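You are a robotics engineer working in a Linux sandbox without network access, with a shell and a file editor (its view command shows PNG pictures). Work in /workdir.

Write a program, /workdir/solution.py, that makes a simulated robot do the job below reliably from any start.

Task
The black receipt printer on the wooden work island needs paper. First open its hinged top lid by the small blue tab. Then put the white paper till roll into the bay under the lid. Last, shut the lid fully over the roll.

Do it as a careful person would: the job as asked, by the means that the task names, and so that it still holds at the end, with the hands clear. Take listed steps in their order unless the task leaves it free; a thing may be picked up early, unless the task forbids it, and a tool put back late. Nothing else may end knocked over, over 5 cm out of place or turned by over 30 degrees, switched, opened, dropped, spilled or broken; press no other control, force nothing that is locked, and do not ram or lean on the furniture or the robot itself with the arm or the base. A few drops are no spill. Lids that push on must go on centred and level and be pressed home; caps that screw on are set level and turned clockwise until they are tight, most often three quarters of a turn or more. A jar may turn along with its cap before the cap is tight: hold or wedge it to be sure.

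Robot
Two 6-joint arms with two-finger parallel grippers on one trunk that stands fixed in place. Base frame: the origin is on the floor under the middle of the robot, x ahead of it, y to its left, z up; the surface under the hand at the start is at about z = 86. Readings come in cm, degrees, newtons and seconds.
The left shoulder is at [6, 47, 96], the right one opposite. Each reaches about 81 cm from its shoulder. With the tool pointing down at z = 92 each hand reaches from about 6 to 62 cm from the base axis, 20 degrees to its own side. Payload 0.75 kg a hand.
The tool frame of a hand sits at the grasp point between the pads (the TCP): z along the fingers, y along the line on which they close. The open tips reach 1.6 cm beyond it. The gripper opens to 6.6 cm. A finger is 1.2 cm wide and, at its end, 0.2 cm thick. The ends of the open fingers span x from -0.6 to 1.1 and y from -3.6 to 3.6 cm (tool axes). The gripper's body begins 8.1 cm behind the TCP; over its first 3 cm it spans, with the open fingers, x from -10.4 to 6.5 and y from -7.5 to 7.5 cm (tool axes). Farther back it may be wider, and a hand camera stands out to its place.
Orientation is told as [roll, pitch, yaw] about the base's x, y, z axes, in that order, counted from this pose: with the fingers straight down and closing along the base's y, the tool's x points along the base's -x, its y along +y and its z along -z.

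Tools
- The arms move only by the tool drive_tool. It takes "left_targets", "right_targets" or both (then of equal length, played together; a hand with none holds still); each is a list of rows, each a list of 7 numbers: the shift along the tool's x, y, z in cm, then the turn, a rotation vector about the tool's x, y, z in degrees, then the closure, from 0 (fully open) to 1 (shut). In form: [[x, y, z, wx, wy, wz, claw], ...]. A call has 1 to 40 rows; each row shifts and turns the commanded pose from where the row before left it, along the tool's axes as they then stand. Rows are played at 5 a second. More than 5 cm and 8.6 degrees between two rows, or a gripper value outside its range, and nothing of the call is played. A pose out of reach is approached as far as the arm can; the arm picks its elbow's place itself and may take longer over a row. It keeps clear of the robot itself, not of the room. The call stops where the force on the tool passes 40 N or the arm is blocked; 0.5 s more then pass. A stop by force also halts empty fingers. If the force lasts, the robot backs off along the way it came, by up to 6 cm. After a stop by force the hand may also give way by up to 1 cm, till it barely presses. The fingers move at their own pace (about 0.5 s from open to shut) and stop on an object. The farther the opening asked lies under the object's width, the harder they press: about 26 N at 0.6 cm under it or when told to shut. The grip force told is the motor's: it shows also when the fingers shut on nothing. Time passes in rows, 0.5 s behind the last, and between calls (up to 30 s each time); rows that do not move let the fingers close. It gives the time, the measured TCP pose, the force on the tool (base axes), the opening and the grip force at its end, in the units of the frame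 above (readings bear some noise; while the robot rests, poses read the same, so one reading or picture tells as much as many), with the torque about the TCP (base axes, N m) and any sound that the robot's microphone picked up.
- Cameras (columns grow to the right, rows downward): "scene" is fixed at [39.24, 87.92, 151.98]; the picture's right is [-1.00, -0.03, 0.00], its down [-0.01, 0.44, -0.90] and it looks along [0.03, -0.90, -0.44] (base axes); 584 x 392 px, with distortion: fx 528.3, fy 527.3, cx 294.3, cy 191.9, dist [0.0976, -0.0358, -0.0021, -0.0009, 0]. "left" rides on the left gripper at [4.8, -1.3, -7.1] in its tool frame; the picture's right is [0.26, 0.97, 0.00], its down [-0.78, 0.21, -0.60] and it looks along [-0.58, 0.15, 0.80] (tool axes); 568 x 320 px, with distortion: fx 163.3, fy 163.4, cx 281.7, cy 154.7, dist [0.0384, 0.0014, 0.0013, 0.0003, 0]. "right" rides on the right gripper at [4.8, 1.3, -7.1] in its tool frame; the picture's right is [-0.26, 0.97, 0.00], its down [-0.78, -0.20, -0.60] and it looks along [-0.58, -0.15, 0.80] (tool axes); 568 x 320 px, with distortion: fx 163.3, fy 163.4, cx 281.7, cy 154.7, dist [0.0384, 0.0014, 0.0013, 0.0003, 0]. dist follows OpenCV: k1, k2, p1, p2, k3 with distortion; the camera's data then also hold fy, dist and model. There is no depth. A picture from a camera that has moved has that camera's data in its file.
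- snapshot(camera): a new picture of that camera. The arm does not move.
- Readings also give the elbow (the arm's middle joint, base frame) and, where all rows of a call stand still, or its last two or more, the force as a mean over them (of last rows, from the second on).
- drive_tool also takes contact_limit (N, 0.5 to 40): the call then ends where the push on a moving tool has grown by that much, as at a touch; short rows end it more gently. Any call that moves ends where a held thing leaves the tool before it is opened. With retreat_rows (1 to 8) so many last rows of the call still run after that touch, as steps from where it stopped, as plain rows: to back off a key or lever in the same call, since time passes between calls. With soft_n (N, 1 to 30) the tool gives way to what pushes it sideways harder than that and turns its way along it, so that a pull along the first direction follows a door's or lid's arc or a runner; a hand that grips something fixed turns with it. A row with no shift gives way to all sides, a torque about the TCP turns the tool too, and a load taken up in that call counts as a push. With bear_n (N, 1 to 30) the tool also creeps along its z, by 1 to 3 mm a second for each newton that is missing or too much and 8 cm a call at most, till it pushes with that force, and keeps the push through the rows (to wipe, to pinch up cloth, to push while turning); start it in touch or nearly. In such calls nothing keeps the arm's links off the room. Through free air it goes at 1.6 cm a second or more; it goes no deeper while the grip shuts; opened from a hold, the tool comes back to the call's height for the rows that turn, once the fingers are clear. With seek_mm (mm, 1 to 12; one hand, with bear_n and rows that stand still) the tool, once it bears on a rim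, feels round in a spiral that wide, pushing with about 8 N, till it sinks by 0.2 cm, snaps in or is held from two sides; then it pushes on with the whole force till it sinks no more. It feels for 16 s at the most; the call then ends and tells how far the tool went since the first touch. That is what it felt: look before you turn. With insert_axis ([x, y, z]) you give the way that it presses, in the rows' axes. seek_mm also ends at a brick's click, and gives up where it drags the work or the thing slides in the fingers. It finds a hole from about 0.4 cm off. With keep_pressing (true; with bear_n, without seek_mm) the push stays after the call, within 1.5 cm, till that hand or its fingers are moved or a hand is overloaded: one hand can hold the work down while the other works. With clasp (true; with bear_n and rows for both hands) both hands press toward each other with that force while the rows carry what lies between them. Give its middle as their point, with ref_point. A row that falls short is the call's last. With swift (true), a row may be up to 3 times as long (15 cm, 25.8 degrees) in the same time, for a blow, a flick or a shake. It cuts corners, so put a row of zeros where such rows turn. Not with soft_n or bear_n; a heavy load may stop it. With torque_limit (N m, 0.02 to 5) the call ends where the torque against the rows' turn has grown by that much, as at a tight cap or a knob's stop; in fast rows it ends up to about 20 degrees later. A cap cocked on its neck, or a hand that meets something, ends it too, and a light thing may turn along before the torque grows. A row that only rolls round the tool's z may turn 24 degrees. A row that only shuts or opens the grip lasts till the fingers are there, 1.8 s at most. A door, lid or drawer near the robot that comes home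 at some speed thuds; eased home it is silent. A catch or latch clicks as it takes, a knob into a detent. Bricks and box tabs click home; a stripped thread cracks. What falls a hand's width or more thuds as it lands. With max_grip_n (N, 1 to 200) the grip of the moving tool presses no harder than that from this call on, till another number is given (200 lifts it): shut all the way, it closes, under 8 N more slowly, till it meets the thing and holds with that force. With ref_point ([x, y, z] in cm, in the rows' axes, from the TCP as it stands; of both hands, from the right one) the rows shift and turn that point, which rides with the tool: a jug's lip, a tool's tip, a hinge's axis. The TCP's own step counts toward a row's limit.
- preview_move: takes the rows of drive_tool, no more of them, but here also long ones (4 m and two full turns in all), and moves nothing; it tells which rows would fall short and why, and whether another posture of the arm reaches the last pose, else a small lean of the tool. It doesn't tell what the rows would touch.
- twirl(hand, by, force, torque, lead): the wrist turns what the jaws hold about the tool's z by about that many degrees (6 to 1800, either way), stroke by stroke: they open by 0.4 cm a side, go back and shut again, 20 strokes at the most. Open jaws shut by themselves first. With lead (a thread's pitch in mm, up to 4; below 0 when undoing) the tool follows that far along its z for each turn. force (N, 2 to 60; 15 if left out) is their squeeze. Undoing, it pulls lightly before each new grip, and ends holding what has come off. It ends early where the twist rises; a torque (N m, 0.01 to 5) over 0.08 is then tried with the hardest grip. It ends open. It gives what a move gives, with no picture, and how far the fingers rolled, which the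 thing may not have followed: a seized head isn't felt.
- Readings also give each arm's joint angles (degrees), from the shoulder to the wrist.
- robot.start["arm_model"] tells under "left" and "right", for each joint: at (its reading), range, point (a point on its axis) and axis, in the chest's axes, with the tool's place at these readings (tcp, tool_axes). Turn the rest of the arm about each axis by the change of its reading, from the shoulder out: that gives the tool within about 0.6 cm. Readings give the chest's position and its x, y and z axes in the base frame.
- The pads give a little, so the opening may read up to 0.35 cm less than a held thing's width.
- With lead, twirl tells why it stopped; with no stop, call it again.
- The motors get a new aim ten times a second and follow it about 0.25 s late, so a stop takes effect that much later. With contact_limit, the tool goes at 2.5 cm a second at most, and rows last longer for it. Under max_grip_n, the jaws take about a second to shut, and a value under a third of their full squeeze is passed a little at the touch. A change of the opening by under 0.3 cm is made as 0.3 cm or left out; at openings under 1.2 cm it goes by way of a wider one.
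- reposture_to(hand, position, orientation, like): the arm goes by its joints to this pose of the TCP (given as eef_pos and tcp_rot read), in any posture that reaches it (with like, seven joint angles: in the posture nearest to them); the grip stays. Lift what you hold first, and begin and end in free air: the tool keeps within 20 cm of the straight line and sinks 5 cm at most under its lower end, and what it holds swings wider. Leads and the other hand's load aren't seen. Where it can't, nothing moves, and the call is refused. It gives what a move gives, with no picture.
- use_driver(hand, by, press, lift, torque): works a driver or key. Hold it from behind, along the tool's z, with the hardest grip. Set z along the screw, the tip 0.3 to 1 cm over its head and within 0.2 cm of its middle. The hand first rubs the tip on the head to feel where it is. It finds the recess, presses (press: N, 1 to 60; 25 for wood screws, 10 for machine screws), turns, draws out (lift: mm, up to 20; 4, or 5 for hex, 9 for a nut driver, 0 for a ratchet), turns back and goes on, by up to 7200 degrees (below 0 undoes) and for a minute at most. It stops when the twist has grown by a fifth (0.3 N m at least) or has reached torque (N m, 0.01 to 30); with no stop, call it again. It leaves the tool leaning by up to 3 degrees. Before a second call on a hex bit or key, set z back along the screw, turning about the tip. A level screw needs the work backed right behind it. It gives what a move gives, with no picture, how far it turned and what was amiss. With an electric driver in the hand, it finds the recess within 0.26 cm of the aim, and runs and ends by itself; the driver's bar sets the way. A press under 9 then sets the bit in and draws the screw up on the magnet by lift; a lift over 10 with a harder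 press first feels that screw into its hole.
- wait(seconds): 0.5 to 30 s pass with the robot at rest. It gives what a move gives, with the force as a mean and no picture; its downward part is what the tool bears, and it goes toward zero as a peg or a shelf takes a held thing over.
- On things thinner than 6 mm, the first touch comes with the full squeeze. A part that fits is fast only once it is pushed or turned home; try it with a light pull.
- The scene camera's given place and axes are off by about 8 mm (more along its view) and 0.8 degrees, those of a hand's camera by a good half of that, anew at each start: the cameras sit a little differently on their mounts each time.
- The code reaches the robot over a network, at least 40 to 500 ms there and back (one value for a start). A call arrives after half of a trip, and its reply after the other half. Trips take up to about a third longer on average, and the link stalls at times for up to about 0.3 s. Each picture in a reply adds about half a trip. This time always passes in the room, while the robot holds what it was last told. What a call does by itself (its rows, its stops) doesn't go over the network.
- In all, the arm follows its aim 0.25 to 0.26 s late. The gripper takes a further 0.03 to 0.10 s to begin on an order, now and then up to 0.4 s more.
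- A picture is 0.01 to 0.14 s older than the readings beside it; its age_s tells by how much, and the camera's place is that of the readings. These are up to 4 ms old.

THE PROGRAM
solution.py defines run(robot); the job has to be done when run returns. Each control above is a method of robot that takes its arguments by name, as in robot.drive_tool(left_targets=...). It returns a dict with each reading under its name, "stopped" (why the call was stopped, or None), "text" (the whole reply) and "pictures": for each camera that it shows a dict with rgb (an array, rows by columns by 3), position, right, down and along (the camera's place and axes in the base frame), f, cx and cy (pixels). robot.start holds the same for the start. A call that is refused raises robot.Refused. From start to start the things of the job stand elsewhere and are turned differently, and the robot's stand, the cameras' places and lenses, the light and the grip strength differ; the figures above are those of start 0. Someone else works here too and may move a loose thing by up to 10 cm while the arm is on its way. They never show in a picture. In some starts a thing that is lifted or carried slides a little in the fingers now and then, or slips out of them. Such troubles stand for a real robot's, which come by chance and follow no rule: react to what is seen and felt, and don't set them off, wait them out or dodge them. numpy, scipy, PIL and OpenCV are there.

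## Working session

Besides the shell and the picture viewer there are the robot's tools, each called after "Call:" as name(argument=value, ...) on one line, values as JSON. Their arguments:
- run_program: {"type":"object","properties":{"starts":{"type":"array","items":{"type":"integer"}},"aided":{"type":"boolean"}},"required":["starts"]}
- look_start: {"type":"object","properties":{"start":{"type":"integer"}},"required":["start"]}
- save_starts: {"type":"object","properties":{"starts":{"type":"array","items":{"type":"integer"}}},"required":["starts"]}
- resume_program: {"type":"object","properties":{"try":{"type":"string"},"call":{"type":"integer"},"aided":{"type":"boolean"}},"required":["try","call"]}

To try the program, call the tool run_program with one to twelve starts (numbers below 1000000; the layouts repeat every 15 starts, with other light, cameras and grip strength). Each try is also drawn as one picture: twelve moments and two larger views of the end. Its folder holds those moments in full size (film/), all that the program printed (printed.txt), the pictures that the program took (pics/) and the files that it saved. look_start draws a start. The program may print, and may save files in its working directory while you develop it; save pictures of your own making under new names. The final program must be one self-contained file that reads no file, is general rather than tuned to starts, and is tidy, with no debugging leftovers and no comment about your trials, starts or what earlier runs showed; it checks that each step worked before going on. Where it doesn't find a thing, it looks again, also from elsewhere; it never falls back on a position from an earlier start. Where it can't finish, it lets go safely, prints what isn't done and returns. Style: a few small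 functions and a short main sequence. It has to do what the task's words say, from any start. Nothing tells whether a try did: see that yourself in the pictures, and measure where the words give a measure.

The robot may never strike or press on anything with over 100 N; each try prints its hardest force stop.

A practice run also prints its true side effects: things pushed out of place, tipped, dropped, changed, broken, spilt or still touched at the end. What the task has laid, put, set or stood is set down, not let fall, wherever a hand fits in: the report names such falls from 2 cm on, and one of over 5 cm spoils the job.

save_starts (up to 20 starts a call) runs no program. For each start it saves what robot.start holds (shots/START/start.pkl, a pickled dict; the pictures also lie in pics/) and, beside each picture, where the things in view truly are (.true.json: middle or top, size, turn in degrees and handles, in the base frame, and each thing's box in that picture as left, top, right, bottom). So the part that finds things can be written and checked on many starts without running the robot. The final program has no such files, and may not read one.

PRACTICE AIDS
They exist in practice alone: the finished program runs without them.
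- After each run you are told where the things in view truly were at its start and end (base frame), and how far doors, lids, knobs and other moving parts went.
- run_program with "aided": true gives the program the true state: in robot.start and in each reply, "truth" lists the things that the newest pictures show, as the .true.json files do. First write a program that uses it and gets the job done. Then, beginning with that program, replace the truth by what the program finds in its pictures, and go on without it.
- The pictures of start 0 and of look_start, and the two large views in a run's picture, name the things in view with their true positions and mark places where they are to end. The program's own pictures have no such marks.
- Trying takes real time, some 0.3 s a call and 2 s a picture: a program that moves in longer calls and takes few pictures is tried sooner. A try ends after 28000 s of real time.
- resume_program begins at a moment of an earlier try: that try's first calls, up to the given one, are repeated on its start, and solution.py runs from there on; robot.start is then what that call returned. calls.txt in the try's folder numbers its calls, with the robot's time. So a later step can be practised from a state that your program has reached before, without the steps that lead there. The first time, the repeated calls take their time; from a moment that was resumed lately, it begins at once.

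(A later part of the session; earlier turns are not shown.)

```bash
cd /workdir && ls && ls runs | tail -20 && cat src/a_base.py src/b_view.py
```

```text
build.sh
dev
pics
runs
shots
solution.py
src
src_v1
start0
tmp
009_start13
010_start13
011_start13
011_start2
012_start1
013_start0
013_start1
013_start10
013_start5
014_start1
014_start5
015_start1
015_start13
015_start5
016_start0
016_start10
016_start12
016_start2
016_start3
016_start5
"""Load the receipt printer: lift its lid by the blue tab, put the till roll in, press the lid shut.

Lengths are in cm and angles in degrees. Places on the printer are given in its own frame: the
origin is the middle of the lid's hinge, x points from the tab to the hinge and z is up.
"""
from dataclasses import dataclass, replace
from itertools import chain, product

import cv2
import numpy as np
from scipy.ndimage import map_coordinates
from scipy.spatial.transform import Rotation

X, Y, Z = np.eye(3)
DOWN = np.diag([-1.0, 1.0, -1.0])

# The arms: link lengths, the farthest useful wrist, the fingers' ends in the tool frame.
UPPER_ARM, FOREARM, HAND, REACH = 30.58, 30.0, 20.0, 59.7
FINGERTIP = np.array([0.33, 0.0, 1.6])
LEFT_TIP = FINGERTIP + 3.3 * Y
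HOME, HOME_JOINTS = np.array([24.0, 0.0, 20.0]), [0, -19, 0, 91, 0, 109, 0]

# The printer as rounded boxes (low corner, high corner, edge radius), and the roll.
PARTS = {
    "body": ((-15.1, -6.5, -9.15), (-0.1, 6.5, -0.5), 0.75),
    "tray": ((-28.65, -5.0, -9.1), (-14.5, 5.0, -7.1), 0.3),
    "keypad": ((-14.05, -10.5, -9.1), (-4.05, -6.0, -4.1), 0.3),
    "lid": ((-15.1, -6.5, -0.35), (-0.1, 6.5, 0.75), 0.3),
    "tab": ((-17.2, -2.55, -0.1), (-15.1, 2.55, 0.7), 0.2),
    "display": ((-15.16, -3.0, -4.02), (-15.1, 3.0, -2.02), 0.01),
}
WALLS = (((-15.1, -6.5, -9.15), (-13.6, 6.5, -0.5)), ((-1.6, -6.5, -9.15), (-0.1, 6.5, -0.5)),
         ((-15.1, 5.0, -9.15), (-0.1, 6.5, -0.5)), ((-15.1, -6.5, -9.15), (-0.1, -5.0, -0.5)))
TAB, DISPLAY = np.array([-16.15, 0.0, 0.4]), np.array([-15.1, 0.0, -3.0])
BAY, RELAY = np.array([-7.6, 0.0, -5.0]), np.array([-24.0, -11.5, -6.5])
HINGE_HEIGHT, TABLE_HEIGHT = 9.4, 86.0
WIDE_OPEN, HALF_OPEN = 85, 62
ROLL_RADIUS, ROLL_LENGTH = 3.1, 5.7

DARK, BLUE, GREEN, WHITE = range(4)
WOOD_COLOUR = np.array([1.2, 1.0, 0.77])
GOOD_FIT = 0.55


class Failed(Exception):
    """A step that could not be done."""


def unit(vector):
    return np.asarray(vector) / np.linalg.norm(vector, axis=-1, keepdims=True)


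def turn(vector):
    return Rotation.from_rotvec(np.radians(vector)).as_matrix()


def turn_vector(axes):
    return np.degrees(Rotation.from_matrix(axes).as_rotvec())


def bearing(vector):
    return np.degrees(np.arctan2(vector[1], vector[0]))


@dataclass
class Thing:
    """A rigid pose, with the lid's angle for the printer and how well a picture bore it out."""
    place: np.ndarray
    axes: np.ndarray
    lid: float = 0.0
    score: float = 0.0

    def at(self, local):
        return self.place + np.asarray(local) @ self.axes.T

    def local(self, point):
        return (point - self.place) @ self.axes

    def on_lid(self, local, angle):
        return self.at(turn(angle * Y) @ local)

    def holds(self, other):
        """Another thing's pose in this one's frame."""
        return Thing(self.local(other.place), self.axes.T @ other.axes)

    def carries(self, other):
        """The pose of a thing that is given in this one's frame."""
        return Thing(self.at(other.place), self.axes @ other.axes)

    def moved(self, step, pivot):
        spin = turn(step[3:6])
        place = pivot + spin @ (self.place - pivot) + step[:3]
        return Thing(place, spin @ self.axes, self.lid + step[6])

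    def levelled(self):
        return replace(self, axes=turn(bearing(self.axes[:, 0]) * Z))


# ---------------------------------------------------------------- seeing

def white_balanced(rgb):
    """Takes the colour cast out, going by the wood that fills much of every picture."""
    red, green, blue = np.moveaxis(rgb, 2, 0)
    wood = rgb[(red > 120) & (red < 250) & (red > green) & (green > blue) & (blue < 0.75 * red)]
    cast = np.median(wood / wood[:, 1:2], axis=0) / WOOD_COLOUR if len(wood) else np.ones(3)
    return rgb / np.clip(cast, 0.85, 1.15)


class View:
    """A picture, split into tones that rise outward across the edge of a thing of that tone."""

    def __init__(self, picture):
        self.place = np.array(picture["position"], float)
        self.axes = Rotation.from_matrix([picture["right"], picture["down"], picture["along"]]).as_matrix()
        self.lens = np.array([[picture["f"], 0, picture["cx"]],
                              [0, picture.get("fy", picture["f"]), picture["cy"]], [0, 0, 1]])
        self.distortion = np.array(picture.get("dist", np.zeros(5)), float)
        rgb = white_balanced(cv2.GaussianBlur(picture["rgb"].astype(np.float32), (0, 0), 0.7))
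        (red, green, blue), high, low = np.moveaxis(rgb, 2, 0), rgb.max(2), rgb.min(2)
        colour = 400 * (high - low) / (high + low + 30)
        not_blue = np.clip(700 * (red - blue) / (red + blue + 30), -130, -20)
        not_green = np.clip(400 * (np.maximum(red, blue) - green) / (high + green + 30), -110, -10)
        self.tones = np.array([(2 * high - low, not_blue, not_green, np.maximum(red, green) - 2 * blue),
                               (0.35 * colour, not_blue, not_green, colour)])
        self.hidden = np.ones(red.shape, np.uint8)
        self.hidden[3:-3, 3:-3] = 0
        self.screens = []

    def pixels(self, points):
        seen = (np.reshape(points, (-1, 3)) - self.place) @ self.axes.T
        seen[:, 2] = np.maximum(seen[:, 2], 0.3 * np.hypot(seen[:, 0], seen[:, 1]))
        return cv2.projectPoints(seen, np.zeros(3), np.zeros(3), self.lens, self.distortion)[0][:, 0]

    def ray(self, pixel):
        flat = cv2.undistortPoints(np.array([[pixel]], float), self.lens, self.distortion)[0, 0]
        return unit(np.append(flat, 1.0)) @ self.axes

    def at_height(self, pixel, height):
        ray = self.ray(pixel)
        return self.place + ray * (height - self.place[2]) / min(ray[2], -0.02)

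    def hide(self, points):
        cv2.fillConvexPoly(self.hidden, cv2.convexHull(np.int32(self.pixels(points))), 1)

    def behind(self, printer):
        """From now on, leave out what the printer's walls and lid cover."""
        lid = Thing(printer.place, printer.axes @ turn(printer.lid * Y))
        self.screens = [(printer, box) for box in (*WALLS, PARTS["keypad"])] + [(lid, PARTS["lid"])]
        return self

    def shows(self, points):
        free = map_coordinates(self.hidden, self.pixels(points).T[::-1], order=0, cval=1) == 0
        for frame, box in self.screens:
            free &= box_depth(box, frame.local(self.place), frame.local(points)) > 1
        return free

    def blobs(self, tone, below):
        """The middles of the largest patches where this tone is that low."""
        patches = np.uint8((self.tones[0, tone] < below) & (self.hidden == 0))
        _, _, stats, middles = cv2.connectedComponentsWithStats(patches)
        areas = stats[:, cv2.CC_STAT_AREA]
        return [middles[i] for i in np.argsort(-areas) if i > 0 and areas[i] >= 6][:40]

    def edges(self, tones, pixels, normals, reach):
        """How far along each normal the tone rises most steeply, and by how much it rises."""
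        offsets = np.arange(-reach - 1, reach + 1.01, 0.25)
        spots = pixels[:, None] + normals[:, None] * offsets[:, None]
        layers = np.broadcast_to(tones[:, None], spots.shape[:2])
        profiles = np.array([map_coordinates(stack, [layers, spots[..., 1], spots[..., 0]], order=1, mode="nearest")
                             for stack in self.tones])
        rise, offsets = (profiles[..., 8:] - profiles[..., :-8]).max(0), offsets[4:-4]
        best = (np.minimum(rise, 200) * (1 - 0.4 * (offsets / reach) ** 2)).argmax(1)
        return offsets[best], rise[np.arange(len(best)), best]


# An outline is an array of rows: point, outward direction, direction along the edge, tone, on the lid.

def line_outline(start, end, outward, tone, gap=1.0, hinged=False):
    count = max(1, int(np.linalg.norm(np.subtract(end, start)) / gap))
    points = np.linspace(start, end, 2 * count + 1)[1::2]
    rest = np.r_[outward, unit(np.subtract(end, start)), tone, hinged]
    return np.c_[points, np.tile(rest, (count, 1))]


def turned_outline(rows, axes):
    return np.c_[(rows[:, :9].reshape(-1, 3) @ axes.T).reshape(-1, 9), rows[:, 9:]]


def box_outline(box, eye, **style):
    low, high, radius = box
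    ends = np.array([np.add(low, radius), np.subtract(high, radius)])
    lines = []
    for along, corner, side in product(range(3), product((0, 1), repeat=2), (-1, 1)):
        across = [(along + 1) % 3, (along + 2) % 3]
        edge, outward = ends.copy(), np.zeros(3)
        edge[:, across] = ends[corner, across]
        u, v = (eye - edge[0])[across]
        angle = np.arctan2(v, u) + side * np.arccos(min(1.0, radius / np.hypot(u, v)))
        outward[across] = np.cos(angle), np.sin(angle)
        if np.all(outward[across] * np.subtract(corner, 0.5) >= 0):
            lines.append(line_outline(*(edge + radius * outward), outward, **style))
    return np.vstack(lines) if lines else np.zeros((0, 11))


def box_depth(box, eye, points):
    """Where the ray to each point enters the box: 1 at the point itself, infinite if it misses."""
    rays = points - eye + 1e-9
    first, second = (np.add(box[0], 0.1) - eye) / rays, (np.subtract(box[1], 0.1) - eye) / rays
    enter, leave = np.minimum(first, second).max(1), np.maximum(first, second).min(1)
    return np.where((enter < leave) & (leave > 0), enter, np.inf)


def printer_outline(eye, lid):
    """The black parts' edges against the room, and the edges of the tab and the display."""
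    frames = {name: turn(lid * Y * (name in ("lid", "tab"))) for name in PARTS}
    outlines = []
    for name, box in PARTS.items():
        tone, near = {"tab": BLUE, "display": GREEN}.get(name, DARK), eye @ frames[name]
        gap = np.clip(0.04 * np.linalg.norm(near - np.clip(near, *box[:2])), 0.4, 1.0 if tone == DARK else 0.6)
        rows = box_outline(box, near, tone=tone, gap=gap, hinged=name in ("lid", "tab"))
        rows = turned_outline(rows, frames[name])
        for other in PARTS.keys() - {name, "display"}:
            for beyond in (0.0, 0.5):
                points = rows[:, :3] + beyond * rows[:, 3:6]
                depth = box_depth(PARTS[other], eye @ frames[other], points @ frames[other])
                rows = rows[depth > (1e6 if tone == DARK else 1.0)]
        outlines.append(rows)
    return np.vstack(outlines)


def roll_outline(eye, lid):
    """The two sides of a cylinder about z, and the rims of its ends as far as they show."""
    half, facing = ROLL_LENGTH / 2, np.arctan2(eye[1], eye[0])
    flank = np.arccos(min(1.0, ROLL_RADIUS / np.hypot(eye[0], eye[1])))
    rows = []
    for side in (-1, 1):
        out = np.array([np.cos(facing + side * flank), np.sin(facing + side * flank), 0.0])
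        rows.append(line_outline(ROLL_RADIUS * out - half * Z, ROLL_RADIUS * out + half * Z, out, WHITE, 0.4))
        face_shows = side * eye[2] > half
        for angle in np.linspace(-np.pi, np.pi, 36, endpoint=False):
            out = np.array([np.cos(facing + angle), np.sin(facing + angle), 0.0])
            if face_shows or abs(angle) < flank:
                outward = out if face_shows else side * Z
                rim = (ROLL_RADIUS - 0.12) * out + side * (half - 0.05) * Z
                rows.append(np.r_[rim, outward, np.cross(Z, out), WHITE, 0])
    return np.vstack(rows)


def finger_outline(eye, lid):
    """The edges of the two open fingers that the hand's camera sees, in the tool frame."""
    edges = [((-0.29, 3.34, 1.2), (-1.9, 3.75, -3.4), (-1, -0.3, 0), 0.35),
             ((0.1, 3.3, 1.6), (0.56, 3.3, 1.6), (0, -1, 0.3), 0.08),
             ((0.92, 3.7, 1.1), (1.55, 4.94, -1.9), (1, 0, 1), 0.24)]
    return np.vstack([line_outline(*(np.array(edge[:3]) * [1, side, 1]), DARK, edge[3])
                      for edge in edges for side in (-1, 1)])


def match(view, outline, thing, pivot, reach):
    """For the outline's points in view: the miss to the nearest edge, its strength, the miss's slopes."""
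    rows = turned_outline(outline(thing.local(view.place), thing.lid), thing.axes)
    rows[:, :3] += thing.place
    if len(rows):
        rows = rows[view.shows(rows[:, :3])]
    if len(rows) < 20:
        return np.zeros(0), np.zeros(0), np.zeros((0, 7))
    points = rows[:, :3]
    pixels = view.pixels(points)

    def drift(direction):
        return (view.pixels(points + 0.01 * direction) - pixels) / 0.01

    normals = unit(drift(rows[:, 6:9]) + 1e-9)[:, ::-1] * [-1, 1]
    normals *= np.sign((normals * drift(rows[:, 3:6])).sum(1))[:, None]
    slide = np.array([(normals * drift(axis)).sum(1) for axis in (X, Y, Z)]).T
    swing = np.radians(np.cross(points - pivot, slide))
    hinge = np.radians(np.cross(points - thing.place, slide)) @ thing.axes[:, 1] * rows[:, 10]
    return *view.edges(rows[:, 9], pixels, normals, reach), np.c_[slide, swing, hinge]


def fit(view, outline, guess, spread, pivot=None, reaches=(16, 12, 9, 7, 5, 4, 3)):
    """Move a thing till its outline lies on the picture's edges.

    spread tells how unsure the guess is in x, y, z, about x, y, z through the pivot, and in the
    lid's angle. The result's score is the share of the outline that found an edge.
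    """
    pivot = guess.place if pivot is None else pivot
    stiffness, step = 1 / np.maximum(spread, 1e-3) ** 2, np.zeros(7)
    for reach in reaches:
        miss, strength, slopes = match(view, outline, guess.moved(step, pivot), pivot + step[:3], reach)
        change = np.zeros(7)
        for width in (reach, reach / 2, reach / 3, reach / 3):
            weights = (strength > 15) / (1 + ((miss - slopes @ change) / width) ** 2) / 4
            change = np.linalg.solve(slopes.T * weights @ slopes + np.diag(stiffness),
                                     slopes.T * weights @ miss - stiffness * step)
        step += change
    thing = guess.moved(step, pivot)
    miss, strength, slopes = match(view, outline, thing, pivot, 3.5)
    tolerance = 1.1 + 0.06 * np.linalg.norm(slopes[:, :3], axis=1)
    thing.score = np.sum((abs(miss) < tolerance) & (strength > 15)) / (len(miss) + 8)
    return thing


def best_of(things, enough=1.0):
    """The best fit, or None if none is good; the search ends at the first that is good enough."""
    best = None
    for thing in things:
        if thing.score > (best.score if best else GOOD_FIT):
            best = thing
            if best.score >= enough:
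                break
    return best


def printer_guesses(view, lid):
    """Upright printers on the table with their tab on a blue patch of the picture."""
    tab = turn(lid * Y) @ TAB
    places = [view.at_height(pixel, TABLE_HEIGHT + HINGE_HEIGHT + tab[2]) for pixel in view.blobs(BLUE, -80)]
    for yaw, place in product((0, 20, -20, 40, -40, 60, -60), places):
        if 15 < place[0] < 85 and abs(place[1]) < 70:
            yield Thing(place - turn(yaw * Z) @ tab, turn(yaw * Z), lid)


def aligned_guesses(view, printer):
    """The printer as expected, then with its tab or display on a patch of that colour, then to all sides."""
    yield printer
    for tone, mark in ((BLUE, printer.on_lid(TAB, printer.lid)), (GREEN, printer.at(DISPLAY))):
        distance = np.linalg.norm(mark - view.place)
        for pixel in view.blobs(tone, -60)[:4]:
            shift = view.place + distance * view.ray(pixel) - mark
            if np.linalg.norm(shift) < 0.35 * distance:
                spin = np.degrees(np.cross(mark - view.place, shift)) / distance ** 2
                yield printer.moved(np.r_[shift, 0, 0, 0, 0], view.place)
                yield printer.moved(np.r_[0, 0, 0, spin, 0], view.place)
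    for axis, angle in product(view.axes[:2], (-7, 7)):
        yield printer.moved(np.r_[0, 0, 0, angle * axis, 0], view.place)


def roll_guesses(view, table):
    """Rolls on the table under the white patches of the picture, standing and then lying."""
    places = []
    for pixel in (pixel for level in (-190, -150, -110) for pixel in view.blobs(WHITE, level)[:8]):
        place = view.at_height(pixel, table + ROLL_LENGTH) - ROLL_LENGTH / 2 * Z
        if 20 < place[0] < 75 and abs(place[1]) < 60 and all(np.linalg.norm(place - p) > 0.7 for p in places):
            places.append(place)
            yield Thing(place, np.eye(3))
    for place, heading in product(places, range(0, 180, 30)):
        yield Thing(place, turn(heading * Z) @ turn(90 * Y))


def standing(roll):
    return abs(roll.axes[2, 2]) > 0.7
```

```bash
cd /workdir && cat src/c_arm.py src/d_job.py
```

```text
# ---------------------------------------------------------------- moving

def forearm_axes(joints):
    return turn(joints[0] * Z) @ turn((joints[1] + joints[2]) * Y)


def split_move(start, end, claw):
    """Rows of drive_tool from one tool pose to another."""
    shift, spin = end.place - start.place, turn_vector(start.axes.T @ end.axes)
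    count = int(max(np.linalg.norm(shift) / 4.8, np.linalg.norm(spin) / 8.4)) + 1
    return [[*(shift / count @ start.axes @ turn(spin * i / count)), *(spin / count), claw] for i in range(count)]


class Arm:
    """One arm, led by goals: the TCP's place, then the tool's swing, tilt and roll.

    With these three at zero the tool points down; tilt leans it away from the shoulder and swing
    turns it out of the arm's plane. Two errors are made up for: the joints trail their command
    by their friction, and the true hand is turned and shifted against its readings.
    """

    def __init__(self, robot, side):
        self.robot, self.side, self.reply, self.other = robot, side, robot.start, None
        self.shoulder = np.array([6.0, 47.0 if side == "left" else -47.0, 96.0])
        self.claw, self.clicked, self.load = 0.0, False, None
        self.skew, self.shift, self.lens_shift = np.zeros((3, 3))
        self.finger_score = GOOD_FIT
        self.extra_lag = np.zeros((2, 3))
        self.path = [np.zeros(6)]
        self.restart(self.reading())

    def restart(self, command):
        """Go on from a commanded pose that the robot has set, with the angles of the nearest goal."""
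        self.command, self.resting = command, self.joints(command)
        self.heading, self.droop = np.zeros((2, 3))
        place = command.place + self.shift
        self.goal = np.r_[place, min(self.path, key=lambda goal: np.linalg.norm(goal[:3] - place))[3:]]

    def read(self, name):
        return self.reply[f"{self.side}_{name}"]

    def reading(self):
        axes = Rotation.from_euler("xyz", self.read("tcp_rot"), degrees=True).as_matrix() @ DOWN
        return Thing(np.array(self.read("eef_pos"), float), axes)

    def tool(self):
        """Where the hand truly is."""
        read = self.reading()
        return Thing(read.place + self.shift, self.skewing(read) @ read.axes)

    def joints(self, tool):
        """The waist, shoulder and elbow angles that go with a tool pose."""
        wrist = tool.at(-HAND * Z) - self.shoulder
        cosine = (wrist @ wrist - UPPER_ARM ** 2 - FOREARM ** 2) / (2 * UPPER_ARM * FOREARM)
        elbow = np.arccos(np.clip(cosine, -1, 1))
        inner = np.arctan2(FOREARM * np.sin(elbow), UPPER_ARM + FOREARM * np.cos(elbow))
        return np.r_[bearing(wrist), np.degrees([np.arctan2(np.hypot(*wrist[:2]), wrist[2]) - inner, elbow])]

    def wrist(self, joints):
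        upper = turn(joints[0] * Z) @ turn(joints[1] * Y)
        return self.shoulder + UPPER_ARM * upper[:, 2] + FOREARM * forearm_axes(joints)[:, 2]

    def wrist_axes(self, tool):
        """The axes of the three wrist joints at a tool pose, in the posture nearest to the present one."""
        _, across, along = forearm_axes(self.joints(tool)).T
        pitch, present = np.cross(along, tool.axes[:, 2]), turn(-self.read("joint angles")[4] * along) @ across
        return np.c_[along, unit(pitch * np.sign(pitch @ present) + 0.1 * present), tool.axes[:, 2]]

    def skewing(self, tool):
        return turn(self.wrist_axes(tool) @ self.skew)

    def facing(self, place):
        return bearing(place - self.shift - self.shoulder)

    def axes_for(self, goal):
        swing, tilt, roll = goal[3:]
        return turn((self.facing(goal[:3]) + swing) * Z) @ turn(-tilt * Y) @ DOWN @ turn(roll * Z)

    def reading_for(self, goal):
        """What the arm must read at a goal. The skew is left in where the wrist is nearly straight."""
        axes = self.axes_for(goal)
        tool = Thing(goal[:3] - self.shift, axes)
        along, _, tip = self.wrist_axes(tool).T
        share = np.clip(3 * np.linalg.norm(np.cross(along, tip)) - 0.7, 0, 1)
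        for _ in range(3):
            tool.axes = turn(-share * self.wrist_axes(tool) @ self.skew) @ axes
        return tool

    def stretch(self, goal):
        return np.linalg.norm(self.reading_for(goal).at(-HAND * Z) - self.shoulder)

    def pose(self, place, tilt, swing=0.0, roll=0.0, point=np.zeros(3)):
        """The goal that puts a point of the tool at a place, with more tilt if the reach needs it."""
        for tilt in np.arange(tilt, max(tilt, 85) + 0.1, 0.5):
            goal = np.r_[place, swing, tilt, roll]
            for _ in range(2):
                tool = self.reading_for(goal)
                goal[:3] = place - self.skewing(tool) @ tool.axes @ point
            if self.stretch(goal) <= REACH:
                break
        return goal

    def lag(self, joints, heading):
        """How far each joint trails its command when it last moved that way."""
        lever = np.hypot(*(self.wrist(joints) - self.shoulder)[:2])
        usual = np.where(heading > 0, [0.12, 1.4 - 0.028 * lever, 0.45], [-0.12, -0.047 * lever, -0.5])
        return abs(heading) * (usual + np.where(heading > 0, *self.extra_lag))

    def commands_for(self, goal):
        """The tool poses to command for the next goal on a path; joints take up their slack first."""
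        tool = self.reading_for(goal)
        joints = self.joints(replace(tool, place=tool.place - self.droop))
        change = joints - self.resting
        moving = (change * self.heading > 0) | (abs(change) > [0.07, 0.12, 0.2])
        heading = np.where(moving, np.sign(change), self.heading)
        stops = [self.resting] if np.any(heading != self.heading) else []
        self.resting, self.heading = np.where(moving, joints, self.resting), heading
        for stop in stops + [self.resting]:
            led = stop + self.lag(stop, heading)
            axes = forearm_axes(led) @ forearm_axes(joints).T @ tool.axes
            yield Thing(self.wrist(led) + HAND * axes[:, 2], axes)

    def drive(self, rows):
        for first in range(0, len(rows), 40):
            chunk = np.array(rows[first:first + 40], float).tolist()
            self.reply = self.other.reply = self.robot.drive_tool(**{f"{self.side}_targets": chunk})
            self.clicked |= "click" in self.reply["text"]
            if self.reply["stopped"]:
                self.other.restart(self.other.reading())
            if self.reply["stopped"] or "out of reach" in self.reply["text"]:
                self.restart(self.reading())
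                raise Failed(f"the {self.side} arm stopped: {self.reply['stopped'] or 'out of reach'}")

    def move(self, *goals, speed=2.5):
        """Go through the goals in straight lines, at that many cm a row."""
        rows, self.path = [], [self.goal]
        for goal in goals:
            gap = goal - self.goal
            count = int(max(np.linalg.norm(gap[:3]) / speed, np.linalg.norm(gap[3:]) / min(7, 6 * speed))) + 1
            for share in np.linspace(0, 1, count + 1)[1:]:
                self.path.append(self.goal + share * gap)
                for command in self.commands_for(self.path[-1]):
                    rows += split_move(self.command, command, self.claw)
                    self.command = command
            self.goal = goal
        self.drive(rows)

    def rise(self, height, speed=1.0):
        swing, tilt, roll = self.goal[3:]
        self.move(self.pose(self.goal[:3] + height * Z, tilt, swing, roll), speed=speed)

    def at_home(self):
        return np.linalg.norm(self.reading().place - self.shoulder - HOME) < 3

    def go_home(self):
        """From free air to a pose beside the work, out of the scene camera's way."""
        if self.at_home():
            return
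        place = self.shoulder + HOME
        self.reply = self.other.reply = self.robot.reposture_to(
            hand=self.side, position=place.tolist(), orientation=[0, 0, 0], like=HOME_JOINTS)
        self.path = [np.zeros(6)]
        self.restart(self.reading() if self.reply["stopped"] else Thing(place, DOWN))

    def settle(self, tolerance=0.18):
        """In free air, close in on the goal by the readings."""
        for _ in range(4):
            read, wanted = self.reading(), self.reading_for(self.goal)
            self.resting = self.joints(read)
            lag = self.joints(self.command) - self.resting
            surprise = np.clip(lag - self.lag(self.resting, self.heading), -0.6, 0.6)
            self.extra_lag += 0.8 * surprise * [self.heading > 0, self.heading < 0]
            self.droop = HAND * (read.axes - wanted.axes)[:, 2]
            if np.linalg.norm(read.place - wanted.place) < tolerance:
                break
            self.move(self.goal)

    def grip(self, claw):
        self.claw = claw
        self.drive([[0, 0, 0, 0, 0, 0, claw]] * 3)

    def holding(self):
        return 5.0 < self.read("opening") < 6.4 and self.read("grasp_force") > 3

    def look(self):
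        """A view from the hand's camera at its true place, with the fingers left out."""
        view, read = View(self.robot.snapshot(camera=self.side)["pictures"][self.side]), self.reading()
        view.place, view.axes = read.local(view.place), view.axes @ read.axes
        if self.read("opening") > 6.5:
            guess = Thing(-self.lens_shift, np.eye(3))
            fingers = fit(view, finger_outline, guess, [0.5, 0.5, 0.5, 0, 0, 0, 0])
            if fingers.score > self.finger_score:
                self.lens_shift, self.finger_score = -fingers.place, fingers.score
        view.place += self.lens_shift
        finger = np.array([(-0.6, -0.5, 2.1), (1.3, -0.5, 2.1), (1.3, 0.6, 2.1), (2.7, 2.3, -3.8),
                           (-1.7, -0.1, -4.0), (-2.3, 0.0, -6.5), (3.2, 3.2, -5.0)])
        for side in (-1, 1):
            view.hide((finger + Y * self.read("opening") / 2) * [1, side, 1])
        tool = self.tool()
        view.place, view.axes = tool.at(view.place), view.axes @ tool.axes.T
        return view

    def calibrate(self, view, seen, known):
        """Learn the hand's skew and shift from a thing of known pose and the pose it had in the view."""
        tool, axes = self.tool(), self.wrist_axes(self.reading())
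        spin, change = turn_vector(known.axes @ seen.axes.T), known.at(seen.local(tool.place)) - tool.place
        if np.linalg.norm(self.shift + change) > 6:
            raise Failed("the printer is not where it was")
        self.skew = self.skew + np.linalg.solve(axes.T @ axes + 0.02 * np.eye(3), axes.T @ spin)
        self.shift, self.goal = self.shift + change, self.goal + np.r_[change, 0, 0, 0]
        view.place, view.axes = known.at(seen.local(view.place)), view.axes @ seen.axes @ known.axes.T


# ---------------------------------------------------------------- the job

class Job:
    def __init__(self, robot):
        self.robot = robot
        self.left, self.right = Arm(robot, "left"), Arm(robot, "right")
        self.left.other, self.right.other = self.right, self.left
        self.printer = self.printer_as_seen = None

    # Finding things

    def scene(self):
        return View(self.robot.snapshot(camera="scene")["pictures"]["scene"])

    def overviews(self):
        """The scene camera's view, then those of the hands from above the table."""
        yield self.scene()
        for arm in (self.left, self.right):
            arm.move(arm.pose(arm.shoulder * [1, 0.45, 1] + [28, 0, 22], 10))
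            view = arm.look()
            arm.go_home()
            yield view

    def find_printer(self, lid):
        """Place the printer and its lid, with both hands at home; lid is the angle to try first."""
        lids, last = sorted((0, 20, 40, 60, 75, 92), key=lambda angle: abs(angle - lid)), self.printer_as_seen
        for view in self.overviews():
            found = last and best_of((fit(view, printer_outline, replace(last, lid=angle), [3, 3, 0, 0, 0, 10, 10])
                                      for angle in lids), 0.8)
            for angle in lids:
                found = found or best_of((fit(view, printer_outline, guess, [3, 3, 1, 1, 1, 15, 5])
                                          for guess in printer_guesses(view, angle)), 0.8)
            if found:
                self.printer_as_seen, self.printer = found, found.levelled()
                return view
        raise Failed("the printer is not found")

    def sight(self, arm, doubt=1.0, view=None):
        """Look at the printer from where the hand is, to learn the hand's true pose."""
        view, pivot = view or arm.look(), arm.tool().place
        spread = [doubt] * 3 + [2 * doubt] * 3 + [3]
        guesses = aligned_guesses(view, self.printer)
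        seen = best_of((fit(view, printer_outline, guess, spread, pivot) for guess in guesses), 0.88)
        if seen:
            seen = best_of([seen, fit(view, printer_outline, seen, spread, pivot)])
            arm.calibrate(view, seen, self.printer)
            self.printer.lid = seen.lid
        return seen is not None

    def survey(self, arm):
        side = np.sign(arm.shoulder[1])
        for x, y, z, tilt in ((-22, 4, 10, 20), (-28, 8, 12, 25), (-27, 14, 14, 20)):
            arm.move(arm.pose(self.printer.at([x, side * y, z]), tilt))
            if self.sight(arm, 2.5):
                return
        raise Failed(f"the {arm.side} hand's camera does not find the printer")

    def see_roll(self, view, expected=None):
        view.behind(self.printer)
        guesses = chain([expected] if expected else [], roll_guesses(view, self.printer.place[2] - HINGE_HEIGHT))
        return best_of((fit(view, roll_outline, guess, [2, 2, 1, 0, 0, 0 if standing(guess) else 20, 0])
                        for guess in guesses), 0.78)

    def look_for_roll(self, arm, spot):
        """Look at a spot from above and a little short of it."""
        short = spot - 9 * turn(arm.facing(spot) * Z) @ X
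        arm.move(arm.pose(np.r_[short[:2], self.printer.place[2] + 8], 24))
        view = arm.look()
        self.sight(arm, 1.5, view)
        return self.see_roll(view)

    def find_roll(self, view):
        """The roll as a hand sees it: where the scene camera suggests, else in and around the printer."""
        hint = self.see_roll(view)
        spots = [self.printer.at(spot) for spot in (BAY, RELAY, (-18, -24, 0), (-22, 8, 0), (-28, -32, 0), (-8, -18, 0))]
        for spot in ([hint.place] if hint else []) + spots:
            arm = min((self.left, self.right), key=lambda arm: np.linalg.norm(spot - arm.shoulder))
            arm.other.go_home()
            roll = self.look_for_roll(arm, spot)
            if roll:
                return roll
        raise Failed("the roll is not found")

    def in_bay(self, roll):
        return roll is not None and np.all(abs(self.printer.local(roll.place) - BAY) < [4.5, 3.5, 1.5])

    # Opening

    def open_lid(self):
        """The left hand lifts the tab with its lower finger while the right holds the printer down."""
        self.find_printer(0)
        if self.printer.lid < WIDE_OPEN:
            self.survey(self.right)
            self.right.go_home()
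            self.survey(self.left)
            self.lift_tab(self.printer.lid if self.printer.lid > 6 else 0.0)
            self.go_home()
            self.find_printer(92)
        if self.printer.lid < WIDE_OPEN:
            raise Failed(f"the lid is open by {self.printer.lid:.0f} degrees only")

    def fork(self, local, angle):
        """The left hand on its side, with the lower fingertip at a point that turns with the lid."""
        tilt, swing = np.interp(angle, (0, 22, 90), (80, 94, 97)), np.interp(angle, (40, 90), (-20, -8))
        return self.left.pose(self.printer.on_lid(local, angle), tilt, swing, -90, LEFT_TIP)

    def over_tray(self, height):
        return self.right.pose(self.printer.at([-25, -3, PARTS["tray"][1][2] + height]), 32, 0, 90, FINGERTIP)

    def lift_tab(self, start):
        left, right = self.left, self.right
        left.move(left.pose(self.printer.on_lid([-22, 12, 6], start / 2), 85, 0, -90, LEFT_TIP),
                  self.fork([-20, 7, 1], start))
        if not self.sight(left, 1.5):
            raise Failed("the tab is not seen from close by")
        right.claw = 1.0
        right.move(self.over_tray(12), self.over_tray(3))
        right.move(self.over_tray(-2.2), speed=0.8)
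        left.move(self.fork([-18.8, 5, -1.5], start), speed=1.5)
        left.settle(0.3)
        left.move(self.fork([-15.9, -0.4, -1.5], start), speed=0.8)
        left.settle(0.35)
        arc = [self.fork([-15.9, -0.4, -0.1], angle) for angle in np.linspace(start, 90, 31)]
        left.move(*arc[:8], speed=0.45)
        left.move(*arc[8:], speed=1.0)
        left.move(left.pose(self.printer.at([-10, 7, 16]), 90, 0, -90, LEFT_TIP))
        right.move(self.over_tray(14))
        right.grip(0.0)

    # Loading

    def load_roll(self):
        view = self.find_printer(92)
        if self.printer.lid < WIDE_OPEN - 4:
            self.open_lid()
        roll = self.find_roll(view)
        if not self.in_bay(roll):
            if self.grip_goal(self.left, roll, 26)[4] > 42:
                roll = self.relay(roll)
            self.insert(roll)
            if not self.in_bay(self.look_for_roll(self.left, self.printer.at(BAY))):
                raise Failed("the roll is not seen in the bay")
        self.go_home()

    def grip_goal(self, arm, roll, tilt, back=0.0, up=0.0):
        """The hand around the roll. The left takes a standing roll high up, to get it down into the bay."""
        swing, above = 0.0, 1.15 if arm is self.left else -0.15
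        if not standing(roll):
            across = bearing(roll.axes[:, 2]) - arm.facing(roll.place)
            swing = (across + 45) % 90 - 45
            above = 1.0 if (across + 45) % 180 > 90 else -0.5
        ahead = turn((arm.facing(roll.place) + swing) * Z) @ X
        return arm.pose(roll.place + (0.4 - back) * ahead + (above + up) * Z, tilt, swing, point=FINGERTIP)

    def pick(self, arm, roll, tilt):
        """Close in on the roll, looking again at each stage, and grip it."""
        clear = 0.0 if standing(roll) else 4.2
        for up, speed, allowed in ((10, 2.5, 6), (5, 2.0, 3), (clear, 1.2, 2)):
            arm.move(self.grip_goal(arm, roll, tilt, 4, up), speed=speed)
            arm.settle(0.2 + up - clear)
            seen = self.see_roll(arm.look(), roll)
            if not seen or np.linalg.norm(seen.place - roll.place) > allowed or standing(seen) != standing(roll):
                raise Failed("the roll is not where it was")
            roll = seen
        arm.move(self.grip_goal(arm, roll, tilt, 3 if standing(roll) else 0, clear))
        arm.settle()
        arm.move(self.grip_goal(arm, roll, tilt), speed=0.5)
        arm.settle(0.3)
        arm.grip(1.0)
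        arm.load = arm.tool().holds(roll)
        if not arm.holding():
            raise Failed("the grip missed the roll")

    def see_load(self, arm):
        """See how the roll now sits in the fingers. Gives the view with the roll left out."""
        if not arm.holding():
            raise Failed("the roll has slipped out")
        view, guess = arm.look(), arm.tool().carries(arm.load)
        roll = best_of([fit(view, roll_outline, guess, [0.7, 0.7, 0.7, 5, 5, 5, 0])]) or guess
        arm.load = arm.tool().holds(roll)
        view.hide(roll.at(1.1 * roll_outline(roll.local(view.place), 0)[:, :3]))
        return view

    def set_down(self, arm, goal):
        arm.move(goal + np.r_[Z, 0, 0, 0], speed=0.8)
        arm.rise(-1.3, speed=0.3)
        arm.grip(0.0)
        arm.rise(9)

    def put_at_relay(self, arm):
        """Carry the roll at its height to the spot that both hands reach, and set it down there."""
        roll, tilt = arm.tool().carries(arm.load), arm.goal[4]
        spot = self.printer.at(RELAY + (0 if standing(roll) else 0.2) * Z)
        arm.move(arm.pose(np.r_[spot[:2], roll.place[2]], tilt, point=arm.load.place), speed=1.2)
        self.see_load(arm)
        roll = replace(arm.tool().carries(arm.load), place=spot)
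        self.set_down(arm, arm.pose(spot, tilt, point=arm.load.place))
        return roll

    def relay(self, roll):
        """The right hand brings the roll into the left hand's reach."""
        self.left.go_home()
        self.pick(self.right, roll, 20)
        self.right.rise(1.2 if self.printer.local(roll.place)[1] < -9 else 3.5, speed=0.6)
        self.put_at_relay(self.right)
        self.right.go_home()
        roll = self.look_for_roll(self.left, self.printer.at(RELAY))
        if not roll:
            raise Failed("the roll is not where it was put")
        return roll

    def insert(self, roll):
        """The left hand takes the roll over the tray and lowers it into the bay."""
        left, printer = self.left, self.printer
        seat = printer.at(BAY + ([0.4, -1.3, 0] if standing(roll) else [0.2, -0.4, 0.2]))
        swing = bearing(printer.axes[:, 0]) - 52 - left.facing(seat)
        tilt = max(left.pose(seat + 1.15 * Z, 26, swing, point=FINGERTIP)[4], self.grip_goal(left, roll, 26)[4])

        def carry(place):
            return left.pose(place, tilt, swing, point=left.load.place)

        self.right.go_home()
        self.pick(left, roll, tilt)
        left.rise(3.5, speed=0.8)
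        left.move(carry(printer.at([-21.5, -1.3, 3.8])), speed=1.2)
        self.sight(left, 0.7, self.see_load(left))
        left.move(carry(seat + 8.6 * Z), speed=1.2)
        left.settle()
        self.sight(left, 0.3, self.see_load(left))
        left.move(carry(seat + 4 * Z), speed=0.8)
        left.settle()
        self.see_load(left)
        self.set_down(left, carry(seat))

    # Shutting

    def shut_lid(self):
        self.find_printer(92)
        if self.printer.lid > HALF_OPEN:
            self.tip_lid()
            self.find_printer(48)
        if self.printer.lid > HALF_OPEN:
            raise Failed("the lid has not come forward")
        self.press_lid()
        self.find_printer(0)
        if not self.left.clicked or self.printer.lid > 5:
            raise Failed("the catch has not taken")

    def tip_lid(self):
        """One finger of the left hand reaches behind the lid and draws it forward."""
        left, printer = self.left, self.printer

        def hook(angle, y, lift):
            place = printer.on_lid([-10.5, y, lift], angle)
            return left.pose(place, 80, bearing(printer.axes[:, 0]) - 55 - left.facing(place), 0, LEFT_TIP)

        left.move(left.pose(printer.at([-14, 13, 12]), 45, -25))
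        self.sight(left)
        left.move(hook(printer.lid, 12.5, -2.3))
        left.settle(0.3)
        if not self.sight(left):
            raise Failed("the lid is not seen from close by")
        left.move(hook(printer.lid, 10.5, -0.7), speed=1.0)
        left.settle(0.3)
        left.move(hook(printer.lid, 4.6, 3.4), speed=1.0)
        left.move(*(hook(angle, 4.6, 2.1) for angle in np.linspace(printer.lid - 5, 48, 6)), speed=1.0)
        left.move(hook(48, 4.6, 3.0), hook(48, 15, -2.0), speed=1.5)
        left.go_home()

    def press_lid(self):
        """The left hand's shut fingers push the lid down till the catch clicks."""
        left, printer = self.left, self.printer

        def push(angle, lift):
            share = angle / 50
            place = printer.on_lid([-13.8 + 1.3 * share, 1.5 + 1.5 * share, lift], angle)
            return left.pose(place, 35 + 20 * share, -15 * share, 0, FINGERTIP)

        start = max(printer.lid, 0) + 3
        left.move(left.pose(printer.at([-20, 12, 14]), 28))
        self.sight(left)
        left.claw, left.clicked = 1.0, False
        left.move(left.pose(printer.on_lid([-12.5, 12, 7], start), 55, -15, 0, FINGERTIP), push(start, 5))
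        left.move(*(push(angle, 1.2) for angle in np.linspace(start, 0, 6)), speed=1.0)
        for lift in np.arange(0.5, -5, -0.7):
            if not left.clicked:
                left.move(push(0, lift), speed=0.35)
        left.move(push(0, 9))
        left.grip(0.0)
        left.go_home()

    # Trying again

    def go_home(self):
        self.right.go_home()
        self.left.go_home()

    def withdraw(self, arm):
        """Take a hand out of whatever it was doing; a roll that it holds is put on the table."""
        if arm.holding():
            roll = self.printer.local(arm.tool().carries(arm.load).place)
            arm.rise(max(0.0, 3.8 - roll[2]) if arm is self.left else 2.5)
            if roll[0] > -20 and abs(roll[1]) < 9:
                arm.move(arm.goal + np.r_[(-21.5 - roll[0]) * self.printer.axes[:, 0], 0, 0, 0], speed=1.2)
            self.put_at_relay(arm)
        arm.move(arm.goal - np.r_[7 * arm.tool().axes[:, 2], 0, 0, 0], speed=1.0)
        arm.rise(max(0.0, TABLE_HEIGHT + 20 - arm.goal[2]), speed=2.0)
        arm.grip(0.0)

    def clear_up(self):
        for arm in (self.left, self.right):
            for action in (self.withdraw, Arm.go_home):
                try:
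                    if not arm.at_home():
                        action(arm)
                except (Failed, self.robot.Refused) as failure:
                    print(f"While clearing up: {failure}")

    def attempt(self, step, tries):
        for _ in range(tries):
            try:
                step()
                return True
            except (Failed, self.robot.Refused) as failure:
                print(f"{step.__name__}: {failure}")
                self.clear_up()
        return False


def run(robot):
    job = Job(robot)
    if not job.attempt(job.open_lid, 4):
        print("Not done: the lid is not open, and the roll is not loaded.")
    elif not job.attempt(job.load_roll, 8):
        print("Not done: the roll is not in the bay, and the lid is not shut.")
    elif not job.attempt(job.shut_lid, 4):
        print("Not done: the roll is in the bay, but the lid is not shut.")
    else:
        print("The roll is in the bay and the lid is shut.")
```

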